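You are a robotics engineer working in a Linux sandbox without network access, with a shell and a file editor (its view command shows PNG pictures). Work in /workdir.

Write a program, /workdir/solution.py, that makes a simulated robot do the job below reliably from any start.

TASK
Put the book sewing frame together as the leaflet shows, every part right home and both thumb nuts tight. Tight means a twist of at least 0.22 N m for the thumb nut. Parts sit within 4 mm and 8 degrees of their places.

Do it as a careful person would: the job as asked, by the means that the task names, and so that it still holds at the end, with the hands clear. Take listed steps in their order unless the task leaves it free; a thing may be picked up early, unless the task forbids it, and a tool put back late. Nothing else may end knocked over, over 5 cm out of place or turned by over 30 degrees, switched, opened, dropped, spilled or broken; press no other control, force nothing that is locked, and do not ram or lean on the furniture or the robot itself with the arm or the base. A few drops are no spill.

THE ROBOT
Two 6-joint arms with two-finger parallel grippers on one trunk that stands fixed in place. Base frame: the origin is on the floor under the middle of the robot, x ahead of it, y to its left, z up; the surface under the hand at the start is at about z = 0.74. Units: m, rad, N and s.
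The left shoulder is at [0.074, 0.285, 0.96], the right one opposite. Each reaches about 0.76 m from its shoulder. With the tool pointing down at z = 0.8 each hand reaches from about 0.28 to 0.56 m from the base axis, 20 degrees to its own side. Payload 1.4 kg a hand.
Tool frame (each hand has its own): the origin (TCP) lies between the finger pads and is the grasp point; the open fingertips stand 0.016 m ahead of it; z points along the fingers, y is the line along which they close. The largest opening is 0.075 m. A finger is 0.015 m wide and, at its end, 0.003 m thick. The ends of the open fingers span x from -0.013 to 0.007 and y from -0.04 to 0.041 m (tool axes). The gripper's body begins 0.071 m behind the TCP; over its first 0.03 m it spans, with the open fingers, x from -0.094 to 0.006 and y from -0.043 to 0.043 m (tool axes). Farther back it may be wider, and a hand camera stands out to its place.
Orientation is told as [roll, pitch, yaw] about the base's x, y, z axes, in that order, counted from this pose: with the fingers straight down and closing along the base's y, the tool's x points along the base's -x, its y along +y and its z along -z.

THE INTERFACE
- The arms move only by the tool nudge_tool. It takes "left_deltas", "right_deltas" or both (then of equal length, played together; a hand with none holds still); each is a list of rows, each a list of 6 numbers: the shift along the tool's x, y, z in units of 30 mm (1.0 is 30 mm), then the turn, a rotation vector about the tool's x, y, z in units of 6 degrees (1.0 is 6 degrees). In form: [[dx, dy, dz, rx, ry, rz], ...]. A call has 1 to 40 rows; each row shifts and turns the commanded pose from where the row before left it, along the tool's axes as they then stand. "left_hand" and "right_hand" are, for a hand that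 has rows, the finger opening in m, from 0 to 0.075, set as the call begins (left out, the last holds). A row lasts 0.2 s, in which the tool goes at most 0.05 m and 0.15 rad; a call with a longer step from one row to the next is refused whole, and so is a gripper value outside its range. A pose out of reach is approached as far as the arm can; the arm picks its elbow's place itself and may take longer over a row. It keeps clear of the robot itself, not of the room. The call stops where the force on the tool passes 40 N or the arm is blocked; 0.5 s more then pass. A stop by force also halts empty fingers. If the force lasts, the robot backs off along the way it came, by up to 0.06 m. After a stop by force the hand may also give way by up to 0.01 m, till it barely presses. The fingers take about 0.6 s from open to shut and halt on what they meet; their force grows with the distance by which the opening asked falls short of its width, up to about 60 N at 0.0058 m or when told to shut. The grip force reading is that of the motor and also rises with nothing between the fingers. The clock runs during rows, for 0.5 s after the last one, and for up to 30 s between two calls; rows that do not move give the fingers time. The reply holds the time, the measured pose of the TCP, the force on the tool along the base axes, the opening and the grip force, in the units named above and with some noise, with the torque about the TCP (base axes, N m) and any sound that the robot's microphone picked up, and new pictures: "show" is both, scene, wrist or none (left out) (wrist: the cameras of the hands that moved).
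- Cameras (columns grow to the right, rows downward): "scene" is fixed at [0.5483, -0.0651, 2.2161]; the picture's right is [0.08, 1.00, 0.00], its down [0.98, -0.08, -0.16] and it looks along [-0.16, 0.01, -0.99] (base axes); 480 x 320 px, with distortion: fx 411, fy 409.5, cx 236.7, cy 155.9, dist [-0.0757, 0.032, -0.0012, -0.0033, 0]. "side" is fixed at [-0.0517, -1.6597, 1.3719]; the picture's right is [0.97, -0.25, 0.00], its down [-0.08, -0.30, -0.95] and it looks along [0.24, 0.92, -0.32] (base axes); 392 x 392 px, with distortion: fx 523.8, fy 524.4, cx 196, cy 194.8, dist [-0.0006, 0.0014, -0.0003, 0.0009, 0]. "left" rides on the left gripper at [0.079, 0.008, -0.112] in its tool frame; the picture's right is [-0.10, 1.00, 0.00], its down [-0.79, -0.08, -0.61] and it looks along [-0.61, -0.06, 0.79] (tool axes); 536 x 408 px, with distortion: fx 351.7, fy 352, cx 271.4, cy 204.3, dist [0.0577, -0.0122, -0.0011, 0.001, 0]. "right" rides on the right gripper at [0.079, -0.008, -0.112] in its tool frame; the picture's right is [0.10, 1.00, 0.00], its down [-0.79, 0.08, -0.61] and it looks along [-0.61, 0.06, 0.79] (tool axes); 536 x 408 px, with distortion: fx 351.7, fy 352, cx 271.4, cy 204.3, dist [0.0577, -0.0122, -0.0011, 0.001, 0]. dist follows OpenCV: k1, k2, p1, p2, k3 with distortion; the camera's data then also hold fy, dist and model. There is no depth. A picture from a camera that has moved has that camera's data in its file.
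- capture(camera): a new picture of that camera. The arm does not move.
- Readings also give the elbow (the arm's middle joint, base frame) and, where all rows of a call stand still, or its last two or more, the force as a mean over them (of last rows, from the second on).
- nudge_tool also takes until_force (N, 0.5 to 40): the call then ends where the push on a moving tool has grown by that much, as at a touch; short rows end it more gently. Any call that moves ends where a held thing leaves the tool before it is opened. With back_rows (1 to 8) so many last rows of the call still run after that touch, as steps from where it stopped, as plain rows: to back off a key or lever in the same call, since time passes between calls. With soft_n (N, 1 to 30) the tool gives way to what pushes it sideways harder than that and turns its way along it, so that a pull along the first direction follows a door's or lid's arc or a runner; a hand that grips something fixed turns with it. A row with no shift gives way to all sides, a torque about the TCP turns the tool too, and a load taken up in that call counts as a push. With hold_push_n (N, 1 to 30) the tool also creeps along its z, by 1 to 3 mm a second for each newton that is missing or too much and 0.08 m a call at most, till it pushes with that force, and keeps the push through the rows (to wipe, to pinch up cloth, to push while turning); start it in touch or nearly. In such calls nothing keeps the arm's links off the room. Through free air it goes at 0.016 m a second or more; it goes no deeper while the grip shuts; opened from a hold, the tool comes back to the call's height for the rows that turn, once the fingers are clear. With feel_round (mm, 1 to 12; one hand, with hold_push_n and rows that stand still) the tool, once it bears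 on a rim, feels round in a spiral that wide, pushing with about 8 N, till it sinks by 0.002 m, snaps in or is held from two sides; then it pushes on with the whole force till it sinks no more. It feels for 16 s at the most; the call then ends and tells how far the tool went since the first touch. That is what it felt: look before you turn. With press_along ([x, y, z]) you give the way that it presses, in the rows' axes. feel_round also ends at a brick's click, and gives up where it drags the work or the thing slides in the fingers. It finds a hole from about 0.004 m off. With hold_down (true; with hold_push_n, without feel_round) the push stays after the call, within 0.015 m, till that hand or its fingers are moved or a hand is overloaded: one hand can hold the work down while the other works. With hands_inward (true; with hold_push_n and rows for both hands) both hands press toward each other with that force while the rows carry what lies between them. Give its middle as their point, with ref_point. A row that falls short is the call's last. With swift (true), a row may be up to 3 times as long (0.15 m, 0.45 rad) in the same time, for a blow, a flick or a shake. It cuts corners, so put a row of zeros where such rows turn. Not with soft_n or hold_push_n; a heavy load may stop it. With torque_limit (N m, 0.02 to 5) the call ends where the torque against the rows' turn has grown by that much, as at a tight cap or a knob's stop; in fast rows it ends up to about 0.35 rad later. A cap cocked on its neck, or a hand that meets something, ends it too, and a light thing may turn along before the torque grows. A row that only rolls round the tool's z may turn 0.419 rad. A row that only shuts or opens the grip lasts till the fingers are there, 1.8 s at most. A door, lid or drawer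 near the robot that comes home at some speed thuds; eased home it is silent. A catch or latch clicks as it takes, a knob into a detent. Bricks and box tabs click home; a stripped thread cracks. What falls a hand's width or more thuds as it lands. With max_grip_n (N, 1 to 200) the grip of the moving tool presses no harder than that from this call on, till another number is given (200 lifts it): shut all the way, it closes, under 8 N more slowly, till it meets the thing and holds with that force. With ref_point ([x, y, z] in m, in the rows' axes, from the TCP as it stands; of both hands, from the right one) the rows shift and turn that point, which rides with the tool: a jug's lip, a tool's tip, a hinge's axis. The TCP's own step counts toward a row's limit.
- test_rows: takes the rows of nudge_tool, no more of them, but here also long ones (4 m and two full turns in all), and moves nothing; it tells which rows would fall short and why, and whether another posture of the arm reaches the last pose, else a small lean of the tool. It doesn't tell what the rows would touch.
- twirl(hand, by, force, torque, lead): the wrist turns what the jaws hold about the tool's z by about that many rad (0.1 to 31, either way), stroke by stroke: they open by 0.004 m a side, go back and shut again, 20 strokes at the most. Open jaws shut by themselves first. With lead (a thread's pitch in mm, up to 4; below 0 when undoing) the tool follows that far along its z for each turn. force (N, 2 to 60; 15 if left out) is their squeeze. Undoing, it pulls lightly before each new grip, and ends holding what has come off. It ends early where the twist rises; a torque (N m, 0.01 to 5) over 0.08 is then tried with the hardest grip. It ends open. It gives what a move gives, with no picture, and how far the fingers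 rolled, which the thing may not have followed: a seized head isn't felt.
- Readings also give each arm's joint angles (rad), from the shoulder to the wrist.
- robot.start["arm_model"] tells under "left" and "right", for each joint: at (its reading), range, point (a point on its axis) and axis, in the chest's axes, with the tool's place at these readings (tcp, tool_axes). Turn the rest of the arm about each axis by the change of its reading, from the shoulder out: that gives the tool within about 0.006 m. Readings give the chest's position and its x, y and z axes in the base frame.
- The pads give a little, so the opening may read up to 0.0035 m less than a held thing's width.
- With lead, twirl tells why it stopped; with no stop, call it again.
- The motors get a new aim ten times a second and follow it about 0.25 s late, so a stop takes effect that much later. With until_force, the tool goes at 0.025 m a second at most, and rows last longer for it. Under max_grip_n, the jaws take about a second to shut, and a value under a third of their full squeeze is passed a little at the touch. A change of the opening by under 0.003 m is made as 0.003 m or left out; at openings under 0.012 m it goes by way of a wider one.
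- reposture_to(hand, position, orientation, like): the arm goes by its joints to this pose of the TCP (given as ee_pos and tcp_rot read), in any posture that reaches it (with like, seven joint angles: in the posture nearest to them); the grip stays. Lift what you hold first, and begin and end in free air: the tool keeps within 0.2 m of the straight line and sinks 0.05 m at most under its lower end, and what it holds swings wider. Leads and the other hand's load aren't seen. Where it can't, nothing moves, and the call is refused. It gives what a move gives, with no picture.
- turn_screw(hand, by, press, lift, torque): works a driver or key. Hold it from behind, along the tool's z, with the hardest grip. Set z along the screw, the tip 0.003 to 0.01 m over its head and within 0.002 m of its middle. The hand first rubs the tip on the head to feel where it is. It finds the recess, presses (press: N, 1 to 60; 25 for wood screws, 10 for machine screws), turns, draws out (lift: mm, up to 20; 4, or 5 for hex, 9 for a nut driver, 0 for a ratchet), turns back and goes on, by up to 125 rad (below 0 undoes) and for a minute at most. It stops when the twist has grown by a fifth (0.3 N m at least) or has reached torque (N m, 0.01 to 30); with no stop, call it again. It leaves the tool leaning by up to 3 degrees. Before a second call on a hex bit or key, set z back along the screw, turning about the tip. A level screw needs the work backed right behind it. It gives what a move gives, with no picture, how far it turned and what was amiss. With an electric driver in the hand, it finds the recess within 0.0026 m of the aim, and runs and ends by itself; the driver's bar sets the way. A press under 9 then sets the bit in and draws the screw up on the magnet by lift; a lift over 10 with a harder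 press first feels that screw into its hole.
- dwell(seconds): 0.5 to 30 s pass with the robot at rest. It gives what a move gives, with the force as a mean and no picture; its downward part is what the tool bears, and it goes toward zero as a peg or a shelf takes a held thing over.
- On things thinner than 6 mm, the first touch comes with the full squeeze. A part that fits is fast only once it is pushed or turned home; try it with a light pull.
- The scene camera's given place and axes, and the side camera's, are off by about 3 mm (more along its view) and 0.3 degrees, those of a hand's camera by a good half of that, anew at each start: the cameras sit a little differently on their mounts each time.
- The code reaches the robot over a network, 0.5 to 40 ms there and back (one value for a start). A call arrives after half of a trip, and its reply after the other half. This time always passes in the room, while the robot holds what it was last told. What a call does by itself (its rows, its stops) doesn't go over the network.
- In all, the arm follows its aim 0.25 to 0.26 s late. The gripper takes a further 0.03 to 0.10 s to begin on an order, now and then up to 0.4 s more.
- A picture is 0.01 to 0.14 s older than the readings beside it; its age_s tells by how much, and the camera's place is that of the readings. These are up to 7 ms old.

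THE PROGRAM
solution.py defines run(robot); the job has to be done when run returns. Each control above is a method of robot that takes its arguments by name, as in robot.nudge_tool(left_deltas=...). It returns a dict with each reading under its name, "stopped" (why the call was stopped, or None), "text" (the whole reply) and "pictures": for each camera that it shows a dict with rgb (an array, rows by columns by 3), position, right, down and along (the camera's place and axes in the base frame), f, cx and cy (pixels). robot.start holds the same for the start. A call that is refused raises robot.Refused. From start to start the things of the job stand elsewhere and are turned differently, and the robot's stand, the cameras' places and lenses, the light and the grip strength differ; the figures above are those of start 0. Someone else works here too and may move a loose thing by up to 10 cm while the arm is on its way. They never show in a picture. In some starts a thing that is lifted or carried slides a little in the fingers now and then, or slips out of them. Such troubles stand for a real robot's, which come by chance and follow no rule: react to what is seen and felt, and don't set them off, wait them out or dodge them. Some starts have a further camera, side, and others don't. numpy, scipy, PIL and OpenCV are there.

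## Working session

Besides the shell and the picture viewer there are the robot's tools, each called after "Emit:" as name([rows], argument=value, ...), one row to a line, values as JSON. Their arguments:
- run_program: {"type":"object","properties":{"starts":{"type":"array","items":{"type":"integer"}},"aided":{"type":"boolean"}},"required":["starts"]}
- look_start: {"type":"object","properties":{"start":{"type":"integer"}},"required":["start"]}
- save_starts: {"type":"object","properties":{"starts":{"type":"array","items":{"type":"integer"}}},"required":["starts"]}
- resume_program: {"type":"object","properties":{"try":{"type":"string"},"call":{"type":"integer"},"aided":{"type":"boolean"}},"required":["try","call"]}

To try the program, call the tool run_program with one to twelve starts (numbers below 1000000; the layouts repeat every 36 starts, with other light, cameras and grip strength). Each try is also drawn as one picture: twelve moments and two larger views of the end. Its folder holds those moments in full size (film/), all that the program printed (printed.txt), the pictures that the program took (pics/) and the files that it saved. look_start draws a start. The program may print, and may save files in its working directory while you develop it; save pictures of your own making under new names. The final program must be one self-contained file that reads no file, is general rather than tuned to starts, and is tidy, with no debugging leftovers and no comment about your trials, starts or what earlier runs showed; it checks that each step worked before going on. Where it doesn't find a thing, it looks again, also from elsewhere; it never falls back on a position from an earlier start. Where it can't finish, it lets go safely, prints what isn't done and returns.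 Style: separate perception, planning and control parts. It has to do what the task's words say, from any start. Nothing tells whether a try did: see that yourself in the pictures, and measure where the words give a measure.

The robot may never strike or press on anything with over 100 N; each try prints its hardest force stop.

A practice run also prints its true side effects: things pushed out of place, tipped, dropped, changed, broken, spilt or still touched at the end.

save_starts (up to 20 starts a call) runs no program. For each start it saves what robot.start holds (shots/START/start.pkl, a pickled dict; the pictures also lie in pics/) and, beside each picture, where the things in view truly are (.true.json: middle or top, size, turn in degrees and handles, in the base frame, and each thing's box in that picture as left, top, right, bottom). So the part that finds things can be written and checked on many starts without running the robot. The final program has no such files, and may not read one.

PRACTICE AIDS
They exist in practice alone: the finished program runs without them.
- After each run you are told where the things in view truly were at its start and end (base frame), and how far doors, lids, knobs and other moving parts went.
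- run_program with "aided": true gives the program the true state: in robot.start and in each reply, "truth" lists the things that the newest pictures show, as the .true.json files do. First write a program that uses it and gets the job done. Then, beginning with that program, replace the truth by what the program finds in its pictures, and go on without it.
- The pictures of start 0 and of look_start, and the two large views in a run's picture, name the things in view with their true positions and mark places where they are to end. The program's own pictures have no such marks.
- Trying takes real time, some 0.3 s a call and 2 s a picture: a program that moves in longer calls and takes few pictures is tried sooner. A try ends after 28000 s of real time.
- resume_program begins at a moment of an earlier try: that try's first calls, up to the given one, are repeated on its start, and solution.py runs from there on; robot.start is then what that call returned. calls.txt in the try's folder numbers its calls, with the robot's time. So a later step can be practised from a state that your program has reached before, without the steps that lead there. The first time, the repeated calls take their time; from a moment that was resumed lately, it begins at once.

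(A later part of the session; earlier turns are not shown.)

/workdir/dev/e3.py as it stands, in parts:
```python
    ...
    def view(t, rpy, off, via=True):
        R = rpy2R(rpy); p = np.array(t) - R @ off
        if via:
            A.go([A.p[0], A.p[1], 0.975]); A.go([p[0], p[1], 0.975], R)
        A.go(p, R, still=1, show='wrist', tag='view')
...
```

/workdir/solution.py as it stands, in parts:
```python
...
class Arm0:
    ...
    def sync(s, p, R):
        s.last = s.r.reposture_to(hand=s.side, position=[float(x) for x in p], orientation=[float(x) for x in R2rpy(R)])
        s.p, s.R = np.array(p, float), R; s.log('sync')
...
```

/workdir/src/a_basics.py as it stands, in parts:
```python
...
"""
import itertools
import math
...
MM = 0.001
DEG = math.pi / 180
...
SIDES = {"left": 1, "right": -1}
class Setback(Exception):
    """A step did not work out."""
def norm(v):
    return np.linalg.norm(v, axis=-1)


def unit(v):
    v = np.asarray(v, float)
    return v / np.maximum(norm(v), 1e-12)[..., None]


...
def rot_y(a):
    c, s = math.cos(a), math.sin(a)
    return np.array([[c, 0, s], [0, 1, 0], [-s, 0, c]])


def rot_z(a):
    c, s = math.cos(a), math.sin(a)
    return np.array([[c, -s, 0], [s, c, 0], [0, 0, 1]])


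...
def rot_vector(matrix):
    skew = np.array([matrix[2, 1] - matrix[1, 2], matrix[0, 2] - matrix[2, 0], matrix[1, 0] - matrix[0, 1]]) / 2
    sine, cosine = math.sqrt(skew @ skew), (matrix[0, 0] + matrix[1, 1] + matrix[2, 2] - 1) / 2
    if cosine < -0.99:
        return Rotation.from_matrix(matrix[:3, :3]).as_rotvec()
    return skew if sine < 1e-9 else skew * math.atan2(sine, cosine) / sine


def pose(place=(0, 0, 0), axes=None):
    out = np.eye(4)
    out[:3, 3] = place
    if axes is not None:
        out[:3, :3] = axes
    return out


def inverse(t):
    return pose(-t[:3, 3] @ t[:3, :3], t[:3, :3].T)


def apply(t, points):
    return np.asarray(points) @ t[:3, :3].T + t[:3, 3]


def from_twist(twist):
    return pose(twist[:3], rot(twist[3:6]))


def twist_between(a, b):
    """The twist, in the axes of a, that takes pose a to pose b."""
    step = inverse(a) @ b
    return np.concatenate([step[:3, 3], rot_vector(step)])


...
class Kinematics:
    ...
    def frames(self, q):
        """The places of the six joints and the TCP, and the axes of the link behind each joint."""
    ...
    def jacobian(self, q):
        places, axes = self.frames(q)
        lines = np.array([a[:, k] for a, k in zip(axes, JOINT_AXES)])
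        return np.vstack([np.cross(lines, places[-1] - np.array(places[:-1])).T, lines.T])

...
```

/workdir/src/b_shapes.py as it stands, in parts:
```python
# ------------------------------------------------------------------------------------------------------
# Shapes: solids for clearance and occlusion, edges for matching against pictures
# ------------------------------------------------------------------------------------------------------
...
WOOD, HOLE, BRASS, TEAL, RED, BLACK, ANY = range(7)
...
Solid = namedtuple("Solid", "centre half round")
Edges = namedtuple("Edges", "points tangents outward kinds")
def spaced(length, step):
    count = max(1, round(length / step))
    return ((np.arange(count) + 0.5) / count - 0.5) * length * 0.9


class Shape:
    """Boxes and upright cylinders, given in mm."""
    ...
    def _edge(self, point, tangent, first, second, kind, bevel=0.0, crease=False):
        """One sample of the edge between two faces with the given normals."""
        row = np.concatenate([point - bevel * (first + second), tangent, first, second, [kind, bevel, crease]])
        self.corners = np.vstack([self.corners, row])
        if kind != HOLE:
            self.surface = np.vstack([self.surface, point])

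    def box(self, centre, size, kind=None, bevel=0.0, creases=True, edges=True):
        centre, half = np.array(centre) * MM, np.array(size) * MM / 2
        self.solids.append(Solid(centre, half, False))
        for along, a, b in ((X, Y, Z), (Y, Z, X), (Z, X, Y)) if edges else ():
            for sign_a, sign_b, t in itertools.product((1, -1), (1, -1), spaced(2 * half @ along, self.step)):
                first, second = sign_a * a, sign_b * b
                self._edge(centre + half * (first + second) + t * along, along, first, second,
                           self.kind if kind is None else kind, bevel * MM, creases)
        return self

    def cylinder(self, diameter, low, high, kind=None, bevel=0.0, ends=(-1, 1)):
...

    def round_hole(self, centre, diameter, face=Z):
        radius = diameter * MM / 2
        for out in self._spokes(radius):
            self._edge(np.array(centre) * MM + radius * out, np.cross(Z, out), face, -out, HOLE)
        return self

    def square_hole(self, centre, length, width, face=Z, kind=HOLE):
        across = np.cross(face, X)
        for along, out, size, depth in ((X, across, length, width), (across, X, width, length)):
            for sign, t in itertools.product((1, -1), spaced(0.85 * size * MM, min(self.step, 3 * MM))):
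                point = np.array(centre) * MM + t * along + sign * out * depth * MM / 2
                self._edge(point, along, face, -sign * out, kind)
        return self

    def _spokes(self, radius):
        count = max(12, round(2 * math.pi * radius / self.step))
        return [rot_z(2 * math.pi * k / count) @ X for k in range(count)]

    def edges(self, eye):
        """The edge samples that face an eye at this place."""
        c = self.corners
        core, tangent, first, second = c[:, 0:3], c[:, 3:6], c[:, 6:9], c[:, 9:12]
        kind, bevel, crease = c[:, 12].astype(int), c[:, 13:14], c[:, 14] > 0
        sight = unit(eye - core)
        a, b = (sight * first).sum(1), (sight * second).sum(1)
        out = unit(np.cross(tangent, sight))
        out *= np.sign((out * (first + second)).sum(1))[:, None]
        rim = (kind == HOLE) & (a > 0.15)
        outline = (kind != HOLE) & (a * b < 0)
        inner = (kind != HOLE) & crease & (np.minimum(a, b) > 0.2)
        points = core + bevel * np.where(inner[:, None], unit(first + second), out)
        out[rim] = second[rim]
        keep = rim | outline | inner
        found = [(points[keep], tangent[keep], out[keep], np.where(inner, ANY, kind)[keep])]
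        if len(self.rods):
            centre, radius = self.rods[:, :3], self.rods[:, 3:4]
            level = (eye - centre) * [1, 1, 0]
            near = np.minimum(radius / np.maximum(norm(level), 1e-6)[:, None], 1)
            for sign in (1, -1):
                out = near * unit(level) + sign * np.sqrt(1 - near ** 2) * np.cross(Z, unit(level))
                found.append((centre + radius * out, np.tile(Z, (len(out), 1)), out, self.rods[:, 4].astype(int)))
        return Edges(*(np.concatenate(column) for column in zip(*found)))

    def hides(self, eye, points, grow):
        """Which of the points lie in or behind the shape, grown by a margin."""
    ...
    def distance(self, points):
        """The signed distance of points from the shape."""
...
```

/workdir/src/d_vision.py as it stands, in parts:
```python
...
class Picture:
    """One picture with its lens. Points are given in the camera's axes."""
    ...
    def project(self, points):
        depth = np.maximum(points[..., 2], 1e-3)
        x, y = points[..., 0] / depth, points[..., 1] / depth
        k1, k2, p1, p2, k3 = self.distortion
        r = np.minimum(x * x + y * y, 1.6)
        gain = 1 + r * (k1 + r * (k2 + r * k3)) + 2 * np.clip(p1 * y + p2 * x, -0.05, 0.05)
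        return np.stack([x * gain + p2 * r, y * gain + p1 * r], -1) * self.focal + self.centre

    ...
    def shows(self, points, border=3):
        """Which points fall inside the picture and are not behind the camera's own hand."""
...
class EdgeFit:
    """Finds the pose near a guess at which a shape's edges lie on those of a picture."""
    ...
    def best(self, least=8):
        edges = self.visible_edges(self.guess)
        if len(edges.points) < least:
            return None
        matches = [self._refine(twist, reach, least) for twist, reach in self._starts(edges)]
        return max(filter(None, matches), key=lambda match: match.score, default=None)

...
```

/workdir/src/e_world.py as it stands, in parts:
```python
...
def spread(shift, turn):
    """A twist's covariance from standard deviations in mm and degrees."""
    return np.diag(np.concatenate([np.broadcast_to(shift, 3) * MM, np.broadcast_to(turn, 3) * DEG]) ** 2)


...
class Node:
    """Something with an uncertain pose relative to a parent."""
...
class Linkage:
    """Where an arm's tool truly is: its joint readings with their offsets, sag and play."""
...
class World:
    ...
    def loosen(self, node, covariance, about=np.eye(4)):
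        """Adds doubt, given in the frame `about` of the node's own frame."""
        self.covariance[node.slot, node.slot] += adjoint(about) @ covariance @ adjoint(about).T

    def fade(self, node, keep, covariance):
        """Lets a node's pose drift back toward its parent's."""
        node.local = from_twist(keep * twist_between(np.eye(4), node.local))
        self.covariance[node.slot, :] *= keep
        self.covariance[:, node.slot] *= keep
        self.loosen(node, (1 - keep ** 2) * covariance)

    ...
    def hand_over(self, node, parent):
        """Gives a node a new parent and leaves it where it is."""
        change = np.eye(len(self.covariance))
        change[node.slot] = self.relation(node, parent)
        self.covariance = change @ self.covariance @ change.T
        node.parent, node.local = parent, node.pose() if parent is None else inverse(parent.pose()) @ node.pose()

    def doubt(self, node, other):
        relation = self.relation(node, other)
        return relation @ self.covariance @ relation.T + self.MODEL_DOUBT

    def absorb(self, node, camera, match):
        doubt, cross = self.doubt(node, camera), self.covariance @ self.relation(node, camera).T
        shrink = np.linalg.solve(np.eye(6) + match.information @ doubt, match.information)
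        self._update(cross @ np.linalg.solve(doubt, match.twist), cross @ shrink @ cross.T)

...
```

View /workdir/v/a.png

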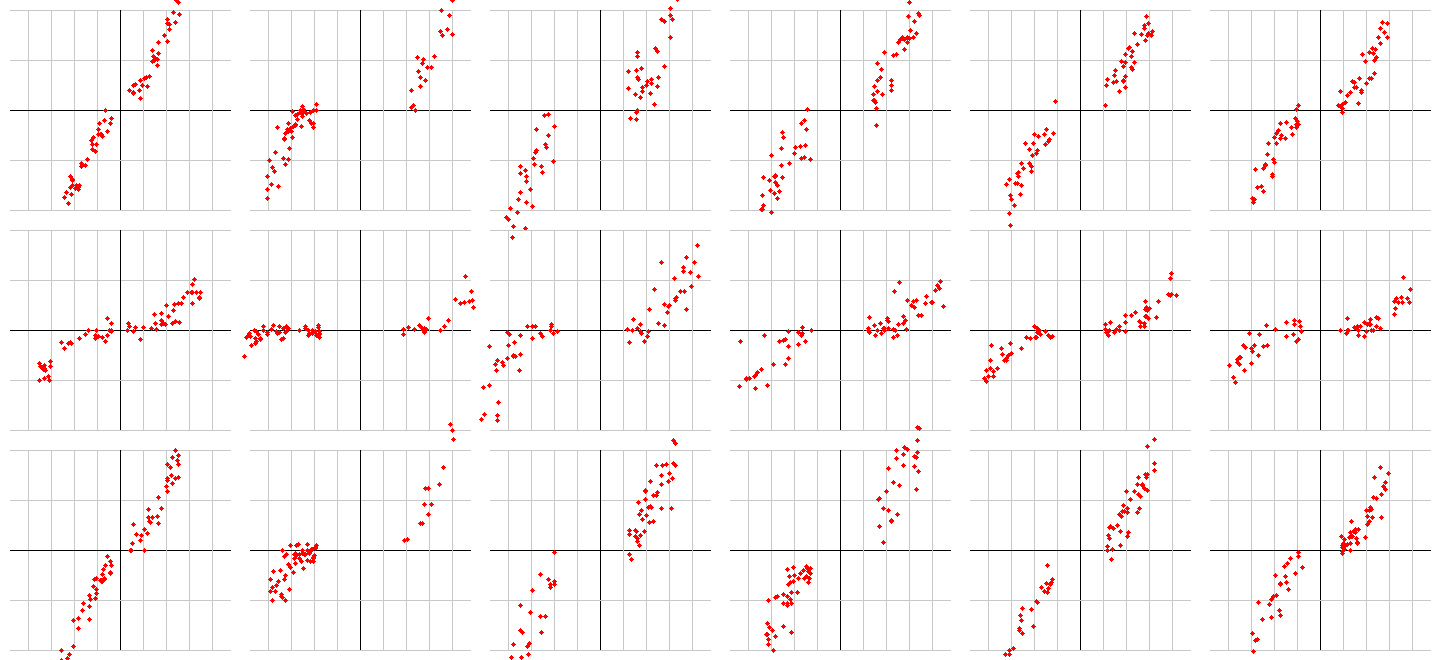

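```bash
cd /workdir
cat > src/c_parts.py <<'EOF'
# ------------------------------------------------------------------------------------------------------
# The kit. Each part's frame lies at the middle of its lower end, z up as it sits in the finished frame.
# ------------------------------------------------------------------------------------------------------

POSTS = (-132, 132)
TAPES = (-81, -27, 27, 81)
SLOT_LINE = -40


def bed_shape():
    shape = Shape(WOOD, 6).box((0, 0, 13), (320, 150, 26))
    for x in POSTS:
        shape.square_hole((x, SLOT_LINE, 26), 17, 17)
    for x in TAPES:
        shape.square_hole((x, SLOT_LINE, 26), 29.4, 5.2)
    return shape


def stand_shape(outer):
    shape = Shape(WOOD, 5).box((0, 0, 14), (180, 125, 28))
    return shape.square_hole((0, 37.5, 28), 15.6, 5).square_hole((-60.5 * outer, 37.5, 28), 15.6, 5)


def anchor_shape():
    shape = Shape(BRASS, 2).box((0, 0, 17), (28, 4, 34), bevel=0.5, creases=False)
    return shape.window(21, 17, 10, 4, BRASS)


def upright_shape():
    shape = Shape(WOOD, 4).box((0, 0, 9), (16, 16, 18), kind=ANY)
    shape.cylinder(27, 18, 29).cylinder(21, 31, 113, ends=()).cylinder(27, 115, 128)
    return shape.cylinder(7, 128, 180, kind=ANY, bevel=1, ends=(1,))


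def collar_shape():
    shape = Shape(TEAL, 2.5).cylinder(30, 0, 20, bevel=1.2)
    return shape.round_hole((0, 0, 20), 8.7).round_hole((0, 0, 0), 8.7, -Z)


def crossbar_shape():
    shape = Shape(WOOD, 5).box((0, 0, 8), (304, 28, 16))
    for z, face in ((16, Z), (0, -Z)):
        for x in POSTS:
            shape.round_hole((x, 0, z), 9.6, face)
        for x in TAPES:
            shape.square_hole((x, 0, z), 15.2, 4.8, face)
    return shape


def nut_shape():
    return Shape(RED, 2.5).octagon(36, 18).round_hole((0, 0, 18), 8.4).round_hole((0, 0, 0), 8.4, -Z)


def hanger_shape():
    shape = Shape(ANY, 2).box((0, 0, 21), (14, 3.5, 42), bevel=0.3, creases=False).window(8.7, 9, 8.5, 3.5, ANY)
    return shape.cylinder(20, 42, 56, kind=BLACK, bevel=2)


SHAPES = {"bed": bed_shape(), "anchor": anchor_shape(), "upright": upright_shape(), "collar": collar_shape(),
          "crossbar": crossbar_shape(), "nut": nut_shape(), "hanger": hanger_shape()}

# One finger in tool axes, y counted outward from its pad: two convex pieces and the outline that the camera sees.
FINGER_END = np.array([[6.5, 0, 16], [6.5, 2.8, 16], [-7.5, 0, 14], [-7.5, 2.8, 14]]) * MM
FINGER_KNEE = np.array([[6.5, 0, -12], [6.5, 7.5, -12], [-29, 0, -12], [-29, 7.5, -12]]) * MM
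FINGER_ROOT = np.array([[6.7, 0, -56], [6.7, 25, -56], [-72, 0, -56], [-72, 25, -56]]) * MM
FINGER_OUTLINE = np.array([[[6.2, 2.65, 15.5], [6.3, 7.45, -11.9]], [[6.3, 7.45, -11.9], [6.6, 21.2, -45.8]],
                           [[5.0, 0.2, 16.05], [-7.5, -0.25, 13.85]], [[-7.5, -0.25, 13.85], [-45.2, 1.65, -30.7]],
                           [[5.7, 1.55, 15.75], [5.5, 1.3, 15.85]]]) * MM
WIDEST = 0.075


def hand_balls(opening):
    """Balls (x, y, z, radius) in tool axes that stand for a hand with its camera. The fingers come first."""
    rings = [FINGER_END + t * (FINGER_KNEE - FINGER_END) for t in (0, 0.25, 0.5, 0.75)]
    rings += [FINGER_KNEE + t * (FINGER_ROOT - FINGER_KNEE) for t in (0, 0.25, 0.5, 0.75, 1)]
    finger = np.vstack([np.linspace(ring[k], ring[k + 2], 3 + n // 2) for n, ring in enumerate(rings) for k in (0, 1)])
    finger = np.column_stack([finger + Y * opening / 2, np.zeros(len(finger))])
    reach = max(0.03, opening / 2 + 0.012)
    body = [[x, y, -0.08, 0.016] for x in np.linspace(-0.082, -0.006, 5) for y in np.linspace(-reach, reach, 6)]
    motors = [[-0.044, 0, z, 0.034] for z in (-0.115, -0.145, -0.175)]
    camera = [[x, 0, -0.126, 0.013] for x in (0.0, 0.02, 0.04, 0.06)] + [[0.085, 0, -0.12, 0.024]]
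    return np.vstack([finger, finger * [1, -1, 1, 1], body, motors, camera])


def arm_balls(kinematics, q):
    """Balls in base axes that stand for an arm from its shoulder to its wrist."""
    places, axes = kinematics.frames(q)
    knee = places[2] + axes[2] @ [-0.06, 0, 0.03]
    centres = [places[1] + t * (places[2] - places[1]) for t in (0, 0.25, 0.5, 0.75, 1)]
    centres += [knee + t * (places[3] - knee) for t in (0, 0.25, 0.5, 0.75, 1)]
    centres += [places[4] + axes[3] @ [-0.06, 0, 0]]
    return np.column_stack([centres, np.full(len(centres), 0.045)])


def placed_balls(tool, balls):
    return np.column_stack([apply(tool, balls[:, :3]), balls[:, 3]])


EOF
python3 - <<'EOF'
import re
p='/workdir/src/b_shapes.py'; s=open(p).read()
s=s.replace('''    def round_hole(self''','''    def octagon(self, diameter, height):
        """An eight-sided prism with corners on the axes."""
        radius, half = diameter * MM / 2, height * MM / 2
        flat, side = radius * math.cos(math.pi / 8), 2 * radius * math.sin(math.pi / 8)
        self.solids.append(Solid(half * Z, np.array([flat, flat, half]), True))
        for k in range(8):
            out, corner, following = (rot_z((k + part) * math.pi / 4) @ X for part in (0.5, 1, 1.5))
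            along = np.cross(Z, out)
            for end, t in itertools.product((-1, 1), spaced(side, self.step)):
                self._edge(flat * out + t * along + (1 + end) * half * Z, along, out, end * Z, self.kind, 0.8 * MM)
            for t in spaced(2 * half, self.step):
                self._edge(radius * corner + (half + t) * Z, Z, out, following, self.kind)
        return self

    def window(self, level, length, height, thickness, kind):
        """An opening through a plate that stands in the x-z plane."""
        for along, out, size, depth in ((X, Z, length, height), (Z, X, height, length)):
            for sign, face, t in itertools.product((1, -1), (Y, -Y), spaced(0.6 * size * MM, self.step)):
                point = t * along + (level * Z + sign * out * depth / 2 + face * thickness / 2) * MM
                self._edge(point, along, face, -sign * out, kind)
                self.corners[-1, 14] = -1
        return self

    def round_hole(self''')
s=s.replace("outline = (kind != HOLE) & (a * b < 0)","outline = (kind != HOLE) & (a * b < 0) & ((c[:, 14] >= 0) | (abs(a) > 0.55))")
s=s.replace("def square_hole(self, centre, length, width, face=Z, kind=HOLE)","def square_hole(self, centre, length, width, face=Z)").replace("self._edge(point, along, face, -sign * out, kind)\n        return self\n\n    def _spokes","self._edge(point, along, face, -sign * out, HOLE)\n        return self\n\n    def _spokes")
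s=s.replace(", creases=True, edges=True)",", creases=True)").replace(" if edges else ():",":")
open(p,'w').write(s)
EOF
cat > src/f_eyes.py <<'EOF'
# ------------------------------------------------------------------------------------------------------
# Following known things in pictures
# ------------------------------------------------------------------------------------------------------


def camera_pose(data):
    left, _, right = np.linalg.svd(np.array([data["right"], data["down"], data["along"]], float).T)
    return pose(data["position"], left @ right)


def subset(edges, keep):
    return Edges(*(column[keep] for column in edges))


class Eyes:
    def __init__(self, robot, world, arms):
        self.robot, self.world, self.arms = robot, world, arms
        self.cameras = {}
        for name, data in robot.start["pictures"].items():
            camera = self.cameras[name] = Node(world, name)
            if name in arms:
                mount = inverse(read_tool(robot.start, name)) @ camera_pose(data)
                world.put(camera, arms[name].hand, mount, spread(1.8, 0.2))
                self.check_mount(self.picture(name, data))
            else:
                world.put(camera, None, camera_pose(data), spread((3, 3, 6), 0.3))

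    def take(self, name):
        return self.picture(name, self.robot.capture(camera=name)["pictures"][name])

    def picture(self, name, data):
        picture = Picture(self.cameras[name], data)
        if name in self.arms:
            pieces = [np.array([[0.007, y, z] for y in (-0.08, 0.08) for z in (-0.065, -0.1)])]
            for rings, sign in itertools.product(((FINGER_END, FINGER_KNEE), (FINGER_KNEE, FINGER_ROOT)), (1, -1)):
                piece = np.vstack(rings + (() if rings[0] is FINGER_END else (FINGER_ROOT - 0.012 * Z,)))
                pieces.append((piece + Y * self.arms[name].opening / 2) * [1, sign, 1])
            for piece in pieces:
                pixels = picture.project(apply(inverse(picture.camera.local), piece))
                cv2.fillConvexPoly(picture.covered, cv2.convexHull(np.round(pixels).astype(np.int32)), 1)
            picture.covered = cv2.dilate(picture.covered, np.ones((5, 5), np.uint8))
        return picture

    def check_mount(self, picture):
        """Corrects a hand camera's mount by the outline of the fingers."""
        arm, camera = self.arms[picture.camera.name], picture.camera
        points = np.vstack([np.linspace(a, b, 12)[2:-2] for a, b in FINGER_OUTLINE]) + Y * arm.opening / 2
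        tangents = np.repeat(unit(FINGER_OUTLINE[:, 1] - FINGER_OUTLINE[:, 0]), 8, axis=0)
        points, tangents = (np.vstack([half, half * [1, -1, 1]]) for half in (points, tangents))
        edges = Edges(points, tangents, np.cross(tangents, X), np.full(len(points), ANY))
        match = EdgeFit(picture, lambda _: edges, inverse(camera.local), self.world.doubt(arm.hand, camera)).best()
        if match and match.share > 0.4:
            self.world.absorb(arm.hand, camera, match)

    def unhidden(self, picture, points, ignore=()):
        """Which points, in base axes, the picture should show."""
        lens = picture.camera.pose()
        eye = lens[:3, 3]
        seen = picture.shows(apply(inverse(lens), points))
        if not seen.any():
            return seen
        lines, depth = unit(points - eye), norm(points - eye)
        for other in self.world.things:
            if other in ignore:
                continue
            placed = other.pose()
            middle = apply(placed, other.shape.middle) - eye
            if (norm(np.cross(lines[seen], middle)) < other.shape.radius).any():
                back = inverse(placed)
                seen &= ~other.shape.hides(apply(back, eye), apply(back, points - 0.004 * lines), 0.7 * MM)
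        for name, arm in self.arms.items():
            if name != picture.camera.name:
                balls = arm.balls()
                along = np.clip(lines @ (balls[:, :3] - eye).T, 0, depth[:, None])
                apart = norm(eye + along[..., None] * lines[:, None] - balls[:, :3])
                seen &= (apart > balls[:, 3] + 0.006).all(1)
        return seen

    def match(self, picture, thing, guess, doubt, least=8):
        """Fits a thing to a picture, starting from a pose in base axes."""
        lens, shape = picture.camera.pose(), thing.shape

        def visible_edges(seen_as):
            eye = inverse(seen_as)[:3, 3]
            edges = shape.edges(eye)
            edges = subset(edges, picture.shows(apply(seen_as, edges.points)))
            edges = subset(edges, ~shape.hides(eye, edges.points + 0.001 * edges.outward, -0.15 * MM))
            return subset(edges, self.unhidden(picture, apply(guess, edges.points), (thing,)))

        return EdgeFit(picture, visible_edges, inverse(lens) @ guess, doubt).best(least)

    def track(self, picture, thing, share=0.5):
        """Corrects the world by a thing's edges. True: found. False: not where it should be. None: out of view."""
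        match = self.match(picture, thing, thing.pose(), self.world.doubt(thing, picture.camera), least=14)
        if match is None:
            return None
        if match.share >= share:
            self.world.absorb(thing, picture.camera, match)
        return bool(match.share >= share)


EOF
python3 - <<'EOF'
p='/workdir/src/b_shapes.py'; s=open(p).read()
s=s.replace('''    def _spokes(self''','''    @functools.cached_property
    def middle(self):
        return (self.surface.min(0) + self.surface.max(0)) / 2

    @functools.cached_property
    def radius(self):
        return norm(self.surface - self.middle).max() + 0.01

    def _spokes(self''')
open(p,'w').write(s)
p='/workdir/src/a_basics.py'; s=open(p).read()
s=s.replace("import itertools","import functools\nimport itertools")
open(p,'w').write(s)
EOF
cat > src/h_plan.py <<'EOF'
# ======================================================================================================
# Planning
# ======================================================================================================

LOWEST_JOINTS = np.array([-1.9, -0.9, 0.55, -1.46, -1.4, -1.98])
HIGHEST_JOINTS = np.array([1.9, 1.95, 2.72, 1.49, 1.4, 1.98])
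TRUNK = Shape(BLACK, 1000).box((0, 0, 860), (260, 800, 70)).cylinder(130, 0, 860).cylinder(80, 860, 1700)


class Planner:
    """Clearances and paths for one arm, with the world as it stands when the planner is made."""

    def __init__(self, scene, arm, opening=None, ignore=(), load=None):
        self.arm, self.level = arm, scene.level
        self.hand = hand_balls(arm.opening if opening is None else opening)
        self.load = np.zeros((0, 4))
        load = load or (arm.held and (arm.held, arm.held.local))
        if load:
            points = load[0].shape.surface
            points = apply(load[1], points[::len(points) // 80 + 1])
            self.load = np.column_stack([points, np.zeros(len(points))])
            ignore = (*ignore, load[0])
        self.obstacles = [(thing.shape, inverse(thing.pose()), apply(thing.pose(), thing.shape.middle))
                          for thing in scene.world.things if thing not in ignore]
        self.obstacles += [(shape, inverse(at), apply(at, shape.middle)) for shape, at in scene.fixtures]
        other = next(a for a in scene.arms.values() if a is not arm).balls()
        self.other = np.vstack([other[other[:, 3] > 0.02], other[other[:, 3] < 0.02][::9] + [0, 0, 0, 0.02]])

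    def joints(self, tool):
        q = self.arm.linkage.joints(tool)
        return q if q is not None and (q > LOWEST_JOINTS).all() and (q < HIGHEST_JOINTS).all() else None

    def room(self, balls):
        """The least distance of balls from the table and the things on it, up to 0.04."""
        least = min(0.04, (balls[:, 2] - balls[:, 3]).min() - self.level)
        for shape, back, middle in self.obstacles:
            near = balls[norm(balls[:, :3] - middle) - balls[:, 3] < shape.radius + least]
            if len(near):
                least = min(least, (shape.distance(apply(back, near[:, :3])) - near[:, 3]).min())
        return least

    def clearance(self, q, loaded=True):
        hand = placed_balls(self.arm.linkage.tool(q), np.vstack([self.hand, self.load]) if loaded else self.hand)
        limbs = arm_balls(self.arm.kinematics, q)
        balls = np.vstack([hand, limbs[4:]])
        few = np.vstack([hand[hand[:, 3] > 0.02], hand[::7]])
        gaps = [self.room(balls), (TRUNK.distance(balls[:, :3]) - balls[:, 3]).min() - 0.02]
        for mine, theirs, spare in ((np.vstack([few, limbs[4:]]), self.other, 0.025), (few, limbs[:4], 0.01)):
            gaps.append((norm(mine[:, None, :3] - theirs[:, :3]) - mine[:, 3:] - theirs[:, 3]).min() - spare)
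        return min(gaps)

    def line(self, start, end, step=0.01):
        """Joint angles along a straight move of the tool, or None where that is out of reach."""
        twist = twist_between(start, end)
        count = max(1, math.ceil(max(norm(twist[:3]) / step, norm(twist[3:]) / 0.12)))
        path = [self.joints(start @ from_twist(twist * (k + 1) / count)) for k in range(count)]
        return None if any(q is None for q in path) else path

    @staticmethod
    def length(a, b):
        return float(norm((b - a) * [0.45, 0.4, 0.35, 0.25, 0.2, 0.14]))

    def route(self, start, end, wanted=0.02):
        """Joint angles to pass on a free way from start to end, or None."""
        tight = [(q, max(self.clearance(q), -0.004)) for q in (start, end)]

        def free(q):
            need = min([wanted] + [gap - 0.002 + 0.1 * self.length(q, at) for at, gap in tight])
            return self.clearance(q) >= need

        def joined(a, b):
            count = math.ceil(self.length(a, b) / 0.012)
            return all(free(a + (b - a) * k / count) for k in sorted(range(1, count + 1), key=lambda k: k % 4))

        if joined(start, end):
            return [end]
        outs = [[q] + [up for up in self._raised(q) if joined(q, up)] for q in (start, end)]
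        ways = sorted(([a, b, end] for a in outs[0] for b in outs[1]),
                      key=lambda way: sum(map(self.length, [start] + way, way)))
        for way in ways[1:]:
            if joined(way[0], way[1]):
                return way
        return self._explore(start, end, outs, joined)

    def _raised(self, q):
        """Postures above and behind the given one."""
        tool = self.arm.linkage.tool(q)
        shifts = [0.05 * Z, 0.12 * Z, -0.07 * tool[:3, 2], -0.08 * X + 0.02 * Z]
        options = [self.joints(pose(shift) @ tool) for shift in shifts]
        options += [np.clip(q - [0, lift, -bend, 0, 0, 0], LOWEST_JOINTS, HIGHEST_JOINTS)
                    for lift, bend in ((0.25, 0), (0.5, 0.1), (0.9, 0.3))]
        return [option for option in options if option is not None]

    def _explore(self, start, end, outs, joined):
        """Grows random trees from both ends till they meet, and then cuts the corners."""
        chance = np.random.default_rng(0)
        trees = [[[root] if q is root else [root, q] for q in out] for root, out in zip((start, end), outs)]
        low = np.maximum(np.minimum(start, end) - [0.4, 1.0, 0.6, 0.8, 0.6, 0.6], LOWEST_JOINTS)
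        high = np.minimum(np.maximum(start, end) + [0.4, 0.1, 0.6, 0.4, 0.6, 0.6], HIGHEST_JOINTS)
        for turn in range(500):
            mine, theirs, aim = trees[turn % 2], trees[1 - turn % 2], chance.uniform(low, high)
            branch = min(mine, key=lambda b: self.length(b[-1], aim))
            q = branch[-1] + (aim - branch[-1]) * min(1, 0.1 / self.length(branch[-1], aim))
            if not joined(branch[-1], q):
                continue
            mine.append(branch + [q])
            other = min(theirs, key=lambda b: self.length(b[-1], q))
            if joined(q, other[-1]):
                way = (mine[-1] + other[::-1])[::1 - 2 * (turn % 2)]
                short, k = [], 0
                while k < len(way) - 1:
                    k = next(n for n in range(len(way) - 1, k, -1) if n == k + 1 or joined(way[k], way[n]))
                    short.append(way[k])
                return short
        return None


EOF
cat > src/k_arm.py <<'EOF'
# ======================================================================================================
# Control
# ======================================================================================================

FINGERS_DOWN = np.diag([-1.0, 1.0, -1.0])
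ROW_UNITS = np.array([0.03] * 3 + [6 * DEG] * 3)
STIFFNESS = np.array([80.0, 80, 80, 10, 10, 10])


def read_tool(reply, side):
    turn = Rotation.from_euler("xyz", reply[side + "_tcp_rot"]).as_matrix()
    return pose(reply[side + "_ee_pos"], turn @ FINGERS_DOWN)


class Arm:
    """Drives one arm by its joints, aiming past each goal by the lag that the joint's friction takes up."""

    SLOP = spread(0.7, 0.2)

    def __init__(self, robot, world, side):
        self.robot, self.world, self.side = robot, world, side
        base = np.add(robot.start["chest position"], robot.start["arm_model"][side]["point"][0])
        self.kinematics = Kinematics([base[0], base[1], robot.start["chest position"][2]])
        self.linkage = Linkage(world, self.kinematics)
        self.hand = world.put(Node(world, side), self.linkage, np.eye(4), self.SLOP)
        self.held = None
        self.friction = np.array([4.5, 23, 16, 12, 11.5, 10]) * 1e-3
        self.bias = np.array([0, -2, -3, 0, 0, 0]) * 1e-3
        self.command = read_tool(robot.start, side)
        self.aim = self.linkage.q = self.kinematics.joints(self.command)
        self.in_step = False
        self._read(robot.start)

    @property
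    def q(self):
        return self.linkage.q

    def tool(self):
        return self.hand.pose()

    def balls(self):
        return np.vstack([placed_balls(self.tool(), hand_balls(self.opening)), arm_balls(self.kinematics, self.q)])

    def joints(self, tool):
        """The joint readings that put the hand at a pose near its present one."""
        tool = tool @ inverse(self.hand.local)
        q = self.linkage.joints(tool, self.linkage.leaning)
        if q is None:
            raise Setback("out of reach")
        leaning = np.clip(self.linkage.leaning + (q - self.q) / 0.001, -1, 1)
        return np.clip(q + Linkage.PLAY * (leaning - self.linkage.leaning), LOWEST_JOINTS - 0.03, HIGHEST_JOINTS + 0.02)

    def _read(self, reply):
        q = self.kinematics.joints(read_tool(reply, self.side))
        moved = np.zeros(6) if q is None else q - self.q
        self.linkage.leaning = np.clip(self.linkage.leaning + moved / np.maximum(Linkage.PLAY, 0.002), -1, 1)
        self.linkage.q = self.q + moved
        self.world.fade(self.hand, 0.96 * math.exp(-norm(moved) / 0.8), self.SLOP)
        self.opening = reply[self.side + "_width"]
        self.reply = reply

    def synchronise(self):
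        """Gives the robot the commanded pose outright, since rows only tell it changes."""
        angles = Rotation.from_matrix(self.command[:3, :3] @ FINGERS_DOWN).as_euler("xyz")
        try:
            self._read(self.robot.reposture_to(hand=self.side, position=self.command[:3, 3].tolist(),
                                               orientation=angles.tolist()))
            self.in_step = True
        except self.robot.Refused:
            pass

    def lose_step(self):
        self.aim, self.command, self.in_step = self.q, self.kinematics.tool(self.q), False

    def send(self, aims, still=0, opening=None, **options):
        """Plays joint aims, a row for each. Returns False where the robot ended the call early."""
        rows = []
        for aim in aims:
            aim = np.clip(aim, LOWEST_JOINTS - [0, 0, 0.15, 0.05, 0.08, 0.06], HIGHEST_JOINTS + 0.04)
            twist = twist_between(self.command, self.kinematics.tool(aim))
            count = math.ceil(max(norm(twist[:3]) / 0.045, norm(twist[3:]) / 0.14, 1e-6))
            for k in range(count):
                tool = self.kinematics.tool(self.aim + (aim - self.aim) * (k + 1) / count)
                rows.append((twist_between(self.command, tool) / ROW_UNITS).tolist())
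                self.command = tool
            self.aim = aim
        rows += [[0.0] * 6] * still
        if opening is not None:
            options[self.side + "_hand"] = float(opening)
        for k in range(0, len(rows), 40):
            self._read(self.robot.nudge_tool(**{self.side + "_deltas": rows[k:k + 40]}, **options))
            if self.reply["stopped"] or "out of reach" in self.reply["text"]:
                self.lose_step()
                return False
        return True

    def lead(self, change):
        """How far past its goal each joint has to be aimed to make this change."""
        return self.bias + self.friction * np.clip(change / 0.001, -1, 1)

    def offset_for(self, force, point, q=None):
        """How far the aim has to be shifted for the hand to press with a force at a point."""
        q = self.q if q is None else q
        wrench = np.concatenate([force, np.cross(point - self.linkage.tool(q)[:3, 3], force)])
        return self.kinematics.jacobian(q).T @ wrench / STIFFNESS

    def follow(self, path, still=1, extra=0.0, learn=True, **options):
        """Moves through joint angles, a row for each."""
        changes = np.diff([self.q, *path], axis=0)
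        aims = [q + self.lead(change) + extra for q, change in zip(path, changes)]
        before = self.q
        if not self.send(aims, still, **options):
            raise Setback(f"the {self.side} arm stopped: {self.reply['stopped'] or 'out of reach'}")
        if learn:
            self._learn(path[-1] - self.q, changes[-1], self.q - before)

    def _learn(self, miss, change, moved):
        """Corrects the friction and the bias of each driven joint by how far it missed its goal."""
        miss = np.where(abs(change) > 0.001, np.clip(miss, -0.01, 0.01), 0)
        self.bias = self.bias + 0.4 * miss
        self.friction = np.clip(self.friction + 0.25 * miss * np.sign(change), 0.002, [0.01, 0.04, 0.03, 0.025, 0.025, 0.02])

    def travel(self, way, speed=0.05, **options):
        """Moves through free air by the given postures, easing off toward the end."""
        path, start = [], self.q
        for end in way:
            length = max(Planner.length(start, end), 0.35 * norm(twist_between(*map(self.kinematics.tool, (start, end)))[3:]))
            count = math.ceil(length / speed)
            path += [start + (end - start) * (k + 1) / count for k in range(count)]
            start = end
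        last = path[-2] if len(path) > 1 else self.q
        self.follow(path[:-1] + [last + (way[-1] - last) * t for t in (0.6, 0.9, 1)], still=2, **options)

    def settle(self, tool, point, tolerance, tries=4):
        """Steps toward a pose till a point of the hand, in tool axes, is within a tolerance along the base axes."""
        for _ in range(tries):
            miss = apply(self.tool(), point) - apply(tool, point)
            if norm(miss / tolerance) < 1 and norm(twist_between(self.tool(), tool)[3:]) < 0.8 * DEG:
                break
            self.follow([self.joints(tool)])

    def grip(self, opening, **options):
        """Moves the fingers with the joints slack."""
        self.send([self.q + self.bias], still=3, opening=opening, **options)


EOF
cat > dev/dbg.py <<'EOF'


# ---- development aids (not part of the final program) ----
import pickle as _pk, time as _tm, traceback as _tb
np.set_printoptions(precision=1, suppress=True, linewidth=190)
_N = [0]
_LAST = {}
def _flush():
    if _LAST.get('im') is not None:
        cv2.imwrite(f"d{_LAST['n']:03d}_{_LAST['name']}.jpg", _LAST['im'][..., ::-1], [1, 85]); _LAST['im'] = None
_pic0 = Eyes.picture
def _picture(self, name, data):
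    _flush(); p = _pic0(self, name, data); _N[0] += 1; p.n = _N[0]
    im = (255 * (np.asarray(data['rgb']) / 255.) ** 0.75).astype(np.uint8)
    _LAST.update(n=p.n, name=name, im=cv2.resize(im, None, fx=2, fy=2, interpolation=cv2.INTER_CUBIC))
    return p
Eyes.picture = _picture
def _draw(self, picture, thing, T, col):
    if _LAST.get('im') is None or _LAST['n'] != picture.n: return
    S = inverse(picture.camera.pose()) @ T; eye = inverse(S)[:3, 3]; E = thing.shape.edges(eye)
    k = self.unhidden(picture, apply(T, E.points), (thing,)) & ~thing.shape.hides(eye, E.points + 0.001 * E.outward, -0.15 * MM)
    for u, v in picture.project(apply(S, E.points[k])):
        cv2.circle(_LAST['im'], (int(round(2 * u + .5)), int(round(2 * v + .5))), 1, col, -1)
_match0 = Eyes.match
def _match(self, *a, **k):
    m = _match0(self, *a, **k); _LAST['m'] = m; return m
Eyes.match = _match
_track0 = Eyes.track
def _track(self, picture, thing, *a, **k):
    r = _track0(self, picture, thing, *a, **k); m = _LAST['m']
    if m is not None:
        print(f"    p{picture.n} {thing.name} {r} {m.share:.2f}/{m.count}", m.twist[:3] * 1e3, m.twist[3:] / DEG)
        _draw(self, picture, thing, thing.pose(), (0, 255, 255) if r else (255, 0, 255))
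    return r
Eyes.track = _track
_read0 = Arm._read
def _read(self, reply):
    _read0(self, reply)
    odd = [l for l in reply['text'].split('\n') if not l.startswith(('left_', 'right_', 'chest', 't:')) and 'joints allow' not in l]
    if odd: print('  !!', reply.get('t'), odd)
Arm._read = _read
def show(T): return f"{T[:3, 3] * 1e3} {rot_vector(T) / DEG}"
EOF
cat > dev/e7.py <<'EOF'
class Scene: pass
def setup(robot):
    S = Scene(); W = S.world = World(); S.level = 0.74; S.fixtures = []
    S.arms = {s: Arm(robot, W, s) for s in SIDES}; S.eyes = Eyes(robot, W, S.arms)
    tr = robot.start['truth']
    P = lambda t, z: pose([*t['centre'][:2], z], rot_z(t['yaw'] * DEG))
    get = lambda n: [t for t in tr if t['name'] == n]
    def add(n, parent, T, cov, shape=None): return W.put(Node(W, n, shape or SHAPES[n]), parent, T, cov)
    flat = spread((2, 2, 0), (0, 0, .7))
    S.bed = add('bed', None, P(get('frame bed')[0], .74), flat); S.bar = add('crossbar', None, P(get('crossbar')[0], .74), flat)
    S.st = {}
    for u in get('upright'):
        side = 'left' if u['centre'][1] > 0 else 'right'; o = -SIDES[side]
        st = add('stand', None, P(u, .74) @ pose([-.0615 * o, -.0375, 0]), flat, stand_shape(o))
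        S.st[side] = dict(stand=st, anchors=[add('anchor', st, pose([x, -.0375, .016]), spread((.6, .6, .1), (3, .3, 1.5))) for x in (-.0605 * o, 0)],
                          upright=add('upright', st, pose([.0615 * o, .0375, .010]), spread((.6, .6, .1), (.3, .3, 1))), collar=add('collar', st, pose([.0615 * o, -.0356, .028]), spread((1, 1, .1), 0)))
    S.nuts = [add('nut', None, P(t, .74), flat) for t in get('thumb nut')]
    for a in S.arms.values(): a.synchronise()
    return S
def look(S, A, things=None):
    p = S.eyes.take(A.side)
    for t in things or S.world.things: S.eyes.track(p, t)
def go(S, A, T, **k):
    pl = Planner(S, A); q = pl.joints(T); assert q is not None, A.linkage.joints(T)
    t = _tm.time(); way = pl.route(A.q, q); A.travel(way, **k); print('go', len(way), round(_tm.time() - t, 1), show(inverse(T) @ A.tool()))
def line(S, A, T, step=.01, **k):
    tw = twist_between(A.tool(), T); n = max(1, math.ceil(norm(tw[:3]) / step)); T0 = A.tool()
    A.follow([A.joints(T0 @ from_twist(tw * (i + 1) / n)) for i in range(n)], **k); print(' line', (A.tool() - T)[:3, 3] * 1e3, twist_between(T, A.tool())[3:] / DEG)
def facing(T): return T if T[0, 1] > 0 else T @ pose(axes=rot_z(math.pi))
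def grasp(z, tilt, yaw=0): return pose([0, 0, z], rot_z(math.pi / 2 + yaw) @ rot_y(-tilt) @ FINGERS_DOWN)
def pick(S, A, part, G, opening, up, refs):
    go(S, A, pose([0, 0, .045]) @ part.pose() @ G, opening=WIDEST); look(S, A, refs + [part])
    line(S, A, pose([0, 0, .022]) @ part.pose() @ G, opening=opening); look(S, A, refs + [part])
    line(S, A, part.pose() @ G); A.settle(part.pose() @ G, np.zeros(3), .001); print(' at', show(inverse(part.pose() @ G) @ A.tool()))
    A.grip(0.0); print(' grip', A.opening, A.reply[A.side + '_finger_force'])
    S.world.hand_over(part, A.hand); A.held = part; S.world.loosen(part, spread(1, 2), G); look(S, A, refs + [part])
    line(S, A, pose([0, 0, up]) @ A.tool(), .005); S.world.loosen(part, spread(.5, 1), G); look(S, A, refs + [part]); print(' inhand', show(G @ part.local), A.opening)
def insert(S, A, part, base, seat, depth, refs):
    goal = lambda h: pose([0, 0, h]) @ base.pose() @ seat @ inverse(part.local)
    rel = lambda: inverse(base.pose() @ seat) @ part.pose()
    go(S, A, goal(depth + .015)); look(S, A, refs + [part])
    line(S, A, goal(depth + .004)); look(S, A, refs + [part]); print(' rel', show(rel()))
    for k in range(5):
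        for i in range(4):
            A.settle(goal(depth + .003), part.local[:3, 3], np.array([.0004, .0004, .002]), 1); print(' settle', show(rel()))
        line(S, A, goal(depth - .006), .002, learn=False); print(' rel', show(rel()))
        S.world.loosen(part, spread(.3, 1), inverse(part.local)); look(S, A, refs + [part]); print(' seen', show(rel()))
        if rel()[2, 3] < depth - .0025: break
    line(S, A, goal(0), .004, learn=False, extra=A.offset_for(-5 * Z, part.pose()[:3, 3])); print(' rel', show(rel()))
    S.world.loosen(part, spread(.3, 1), inverse(part.local)); look(S, A, refs + [part]); print(' seen', show(rel()))
def release(S, A, part, base, opening, refs):
    A.send([A.q + A.bias]); A.grip(opening); A.held = None; S.world.hand_over(part, base); S.world.loosen(part, spread(1, 2))
    line(S, A, A.tool() @ pose([0, 0, -.03])); look(S, A, refs + [part]); print(' final', show(part.local))
EOF
cat > dev/e7r.py <<'EOF'
def run(robot):
  try:
    S = setup(robot); A = S.arms['right']; st = S.st['right']
    for part, x in zip(st['anchors'], (27, 81)):
        G = grasp(.034, .25)
        pick(S, A, part, G, .045, .03, [st['stand'], S.bed])
        insert(S, A, part, S.bed, pose([x * MM, -.04, .014]), .012, [S.bed])
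        release(S, A, part, S.bed, .04, [S.bed])
    print(A.friction * 1e3, A.bias * 1e3, A.linkage.errors * 1e3)
  except Exception: _tb.print_exc(file=__import__('sys').stdout)
  _flush(); print('.\n' * 30)
EOF
cat src/[a-k]_*.py dev/dbg.py dev/e7.py dev/e7r.py > solution.py; python3 -c "import solution"
```

```text
(no output)
```

Emit:
run_program(starts=[22], aided=true)

```text
start 22: the program ran to its end; ended at 55 s after 54 calls; force stops 0; side effects: none; picture: runs/010_start22/film.png
truly, at the start (base frame, m): frame bed middle [0.459, 0.021, 0.753], turned -88.0 degrees; tape anchor middle [0.382, 0.305, 0.773], turned -81.0 degrees; tape hanger middle [0.203, 0.279, 0.747], turned 3.0 degrees; tape anchor middle [0.392, 0.245, 0.773], turned -81.0 degrees; tape hanger middle [0.258, 0.419, 0.747], turned 156.0 degrees; tape anchor middle [0.335, -0.265, 0.773], turned -90.0 degrees; tape hanger middle [0.205, -0.215, 0.747], turned -16.0 degrees; tape anchor middle [0.335, -0.205, 0.773], turned -90.0 degrees; tape hanger middle [0.332, -0.421, 0.747], turned -107.0 degrees; upright middle [0.446, 0.378, 0.84], turned -81.0 degrees; height collar middle [0.374, 0.366, 0.778], turned -81.0 degrees; upright middle [0.41, -0.327, 0.84], turned -90.0 degrees; height collar middle [0.337, -0.327, 0.778], turned -90.0 degrees; crossbar middle [0.29, 0.061, 0.748], turned -98.0 degrees; thumb nut middle [0.216, 0.186, 0.749], turned -15.0 degrees; thumb nut middle [0.216, -0.103, 0.749], turned 71.0 degrees
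truly, at the end (base frame, m): frame bed middle [0.459, 0.021, 0.753], turned -88.0 degrees; tape anchor middle [0.382, 0.305, 0.773], turned -81.0 degrees; tape hanger middle [0.203, 0.279, 0.747], turned 3.0 degrees; tape anchor middle [0.392, 0.245, 0.773], turned -81.0 degrees; tape hanger middle [0.258, 0.419, 0.747], turned 156.0 degrees; tape anchor middle [0.422, -0.062, 0.771], turned -88.0 degrees; tape hanger middle [0.205, -0.215, 0.747], turned -16.0 degrees; tape anchor middle [0.42, -0.008, 0.771], turned -88.0 degrees; tape hanger middle [0.332, -0.421, 0.747], turned -107.0 degrees; upright middle [0.446, 0.378, 0.84], turned -81.0 degrees; height collar middle [0.374, 0.366, 0.778], turned -81.0 degrees; upright middle [0.41, -0.327, 0.84], turned -90.0 degrees; height collar middle [0.337, -0.327, 0.778], turned -90.0 degrees; crossbar middle [0.29, 0.061, 0.748], turned -98.0 degrees; thumb nut middle [0.216, 0.186, 0.749], turned -15.0 degrees; thumb nut middle [0.216, -0.103, 0.749], turned 71.0 degrees
-0.1]
    p11 anchor True 0.84/52 [ 0.3 -0.6 -1.2] [-1.9 -0.8 -1.5]
 final [ 28.  -41.6  13.5] [-3.7 -1.2 -1.6]
go 2 2.7 [-2.3  1.3 -1.2] [-0.1 -0.4 -0.1]
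    p12 stand True 0.99/146 [ 0.7 -0.6  0.4] [-0.1 -0.1  0. ]
    p12 bed True 0.74/73 [ 0.1 -0.1 -0.6] [-0.  -0.1  0. ]
    p12 anchor True 0.77/49 [-0.1 -0.2 -0. ] [-0.8  0.2  0.2]
 line [-3.4 -1.  -1.6] [ 0.2  0.7 -0. ]
    p13 stand True 0.98/157 [-0.5 -0.3 -0.5] [0.1 0.1 0. ]
    p13 bed True 0.75/73 [ 0.1  0.  -0.2] [-0. -0. -0.]
    p13 anchor True 0.76/49 [-0.  -0.3 -0. ] [-0.3  0.1  0.1]
 line [-1.1 -0.2  1. ] [ 0.1  0.2 -0. ]
 at [-3.2  0.4 -0.4] [ 0.1 -0.2 -0. ]
 grip 0.0271 56.7
    p14 stand True 0.97/149 [ 0.2 -0.2  0.3] [ 0.1  0.  -0.1]
    p14 bed True 0.76/78 [ 0.2  0.4 -1.1] [-0.1 -0.1 -0.1]
    p14 anchor True 0.82/29 [-0.7 -1.9  0.6] [-2.7  0.7  1.6]
 line [-2.1 -0.3 -2.7] [ 0.1  0.4 -0. ]
    p15 stand True 0.98/159 [0.1 0.3 0.2] [0.1 0.  0. ]
    p15 bed True 0.70/94 [ 0.2  0.1 -0.4] [-0. -0. -0.]
    p15 anchor True 0.87/51 [0.2 2.3 0.5] [ 4.9 -0.3 -0.9]
 inhand [-0.1 -3.2 -0.1] [2.  0.5 0.6] 0.0271
go 3 3.6 [-4.3  3.1 -3.4] [-1.2 -0.6 -0.3]
    p16 bed True 0.96/148 [ 0.8  0.5 -0.6] [-0.1  0.1 -0.2]
    p16 anchor True 0.92/51 [ 0.1  0.1 -0.1] [ 0.3 -0.3 -0.4]
 line [ 1.2 -1.1  0.6] [-0.  -0.1  0.3]
    p17 bed True 0.83/157 [-1.  -0.7  0.1] [ 0.1 -0.   0.1]
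    p17 anchor True 0.83/51 [-0.1  0.1 -0. ] [ 0. -0. -0.]
 rel [ 2.   1.8 16.5] [ 0.   0.1 -0.4]
 settle [-2.1 -0.9 14. ] [-0.1 -0.1  0.3]
 settle [-0.   0.  14.2] [-0.  0. -0.]
 settle [-0.   0.  14.2] [-0.  0. -0.]
 settle [-0.   0.  14.2] [-0.  0. -0.]
 line [0.1 0.9 1.7] [-0.2 -0.2 -0. ]
 rel [-1.   0.2  7.6] [0.2 0.2 0.1]
    p18 bed True 0.78/164 [-0.4 -0.4  0.1] [0.  0.  0.1]
    p18 anchor True 0.78/37 [ 0.  -0.2 -0.1] [-0.1 -0.1 -0.4]
 seen [-0.6  0.4  7.5] [ 0.   0.  -0.4]
 line [-0.7 -0.2 -0.4] [-0.1  0.2  0.3]
 rel [ 0.1 -0.8 -0.4] [-0.2  0.2 -0.3]
    p19 bed True 0.75/160 [ 0.1 -0.7 -0.8] [-0. -0.  0.]
    p19 anchor True 0.73/33 [ 1.  -1.5  0.5] [-2.1 -1.4  0.2]
 seen [ 0.9 -1.6  0.6] [-2.2 -1.2 -0. ]
 line [-0.9 -0.8 -0.9] [0.2 0.2 0.1]
    p20 bed True 0.81/174 [0.6 1.  1.3] [ 0.1 -0.  -0.1]
    p20 anchor True 0.75/53 [-0.1 -1.3 -0.4] [-1.2  0.3 -0.8]
 final [ 81.5 -42.5  14.9] [-3.3 -0.8 -0.8]
[ 5.4 20.6 14.7 12.7 10.7  8.7] [-0.3 -2.   1.7 -3.5 -1.5 -0.4] [-16.6   1.4   0.6  27.  -33.9   9.5   3.4   9.   -2.2  -2.1   1.8   0.9   6.5  -1.4   0.9]
.
.
.
.
.
.
.
.
.
.
.
.
.
.
.
.
.
.
.
.
.
.
.
.
.
.
.
.
.
.
```

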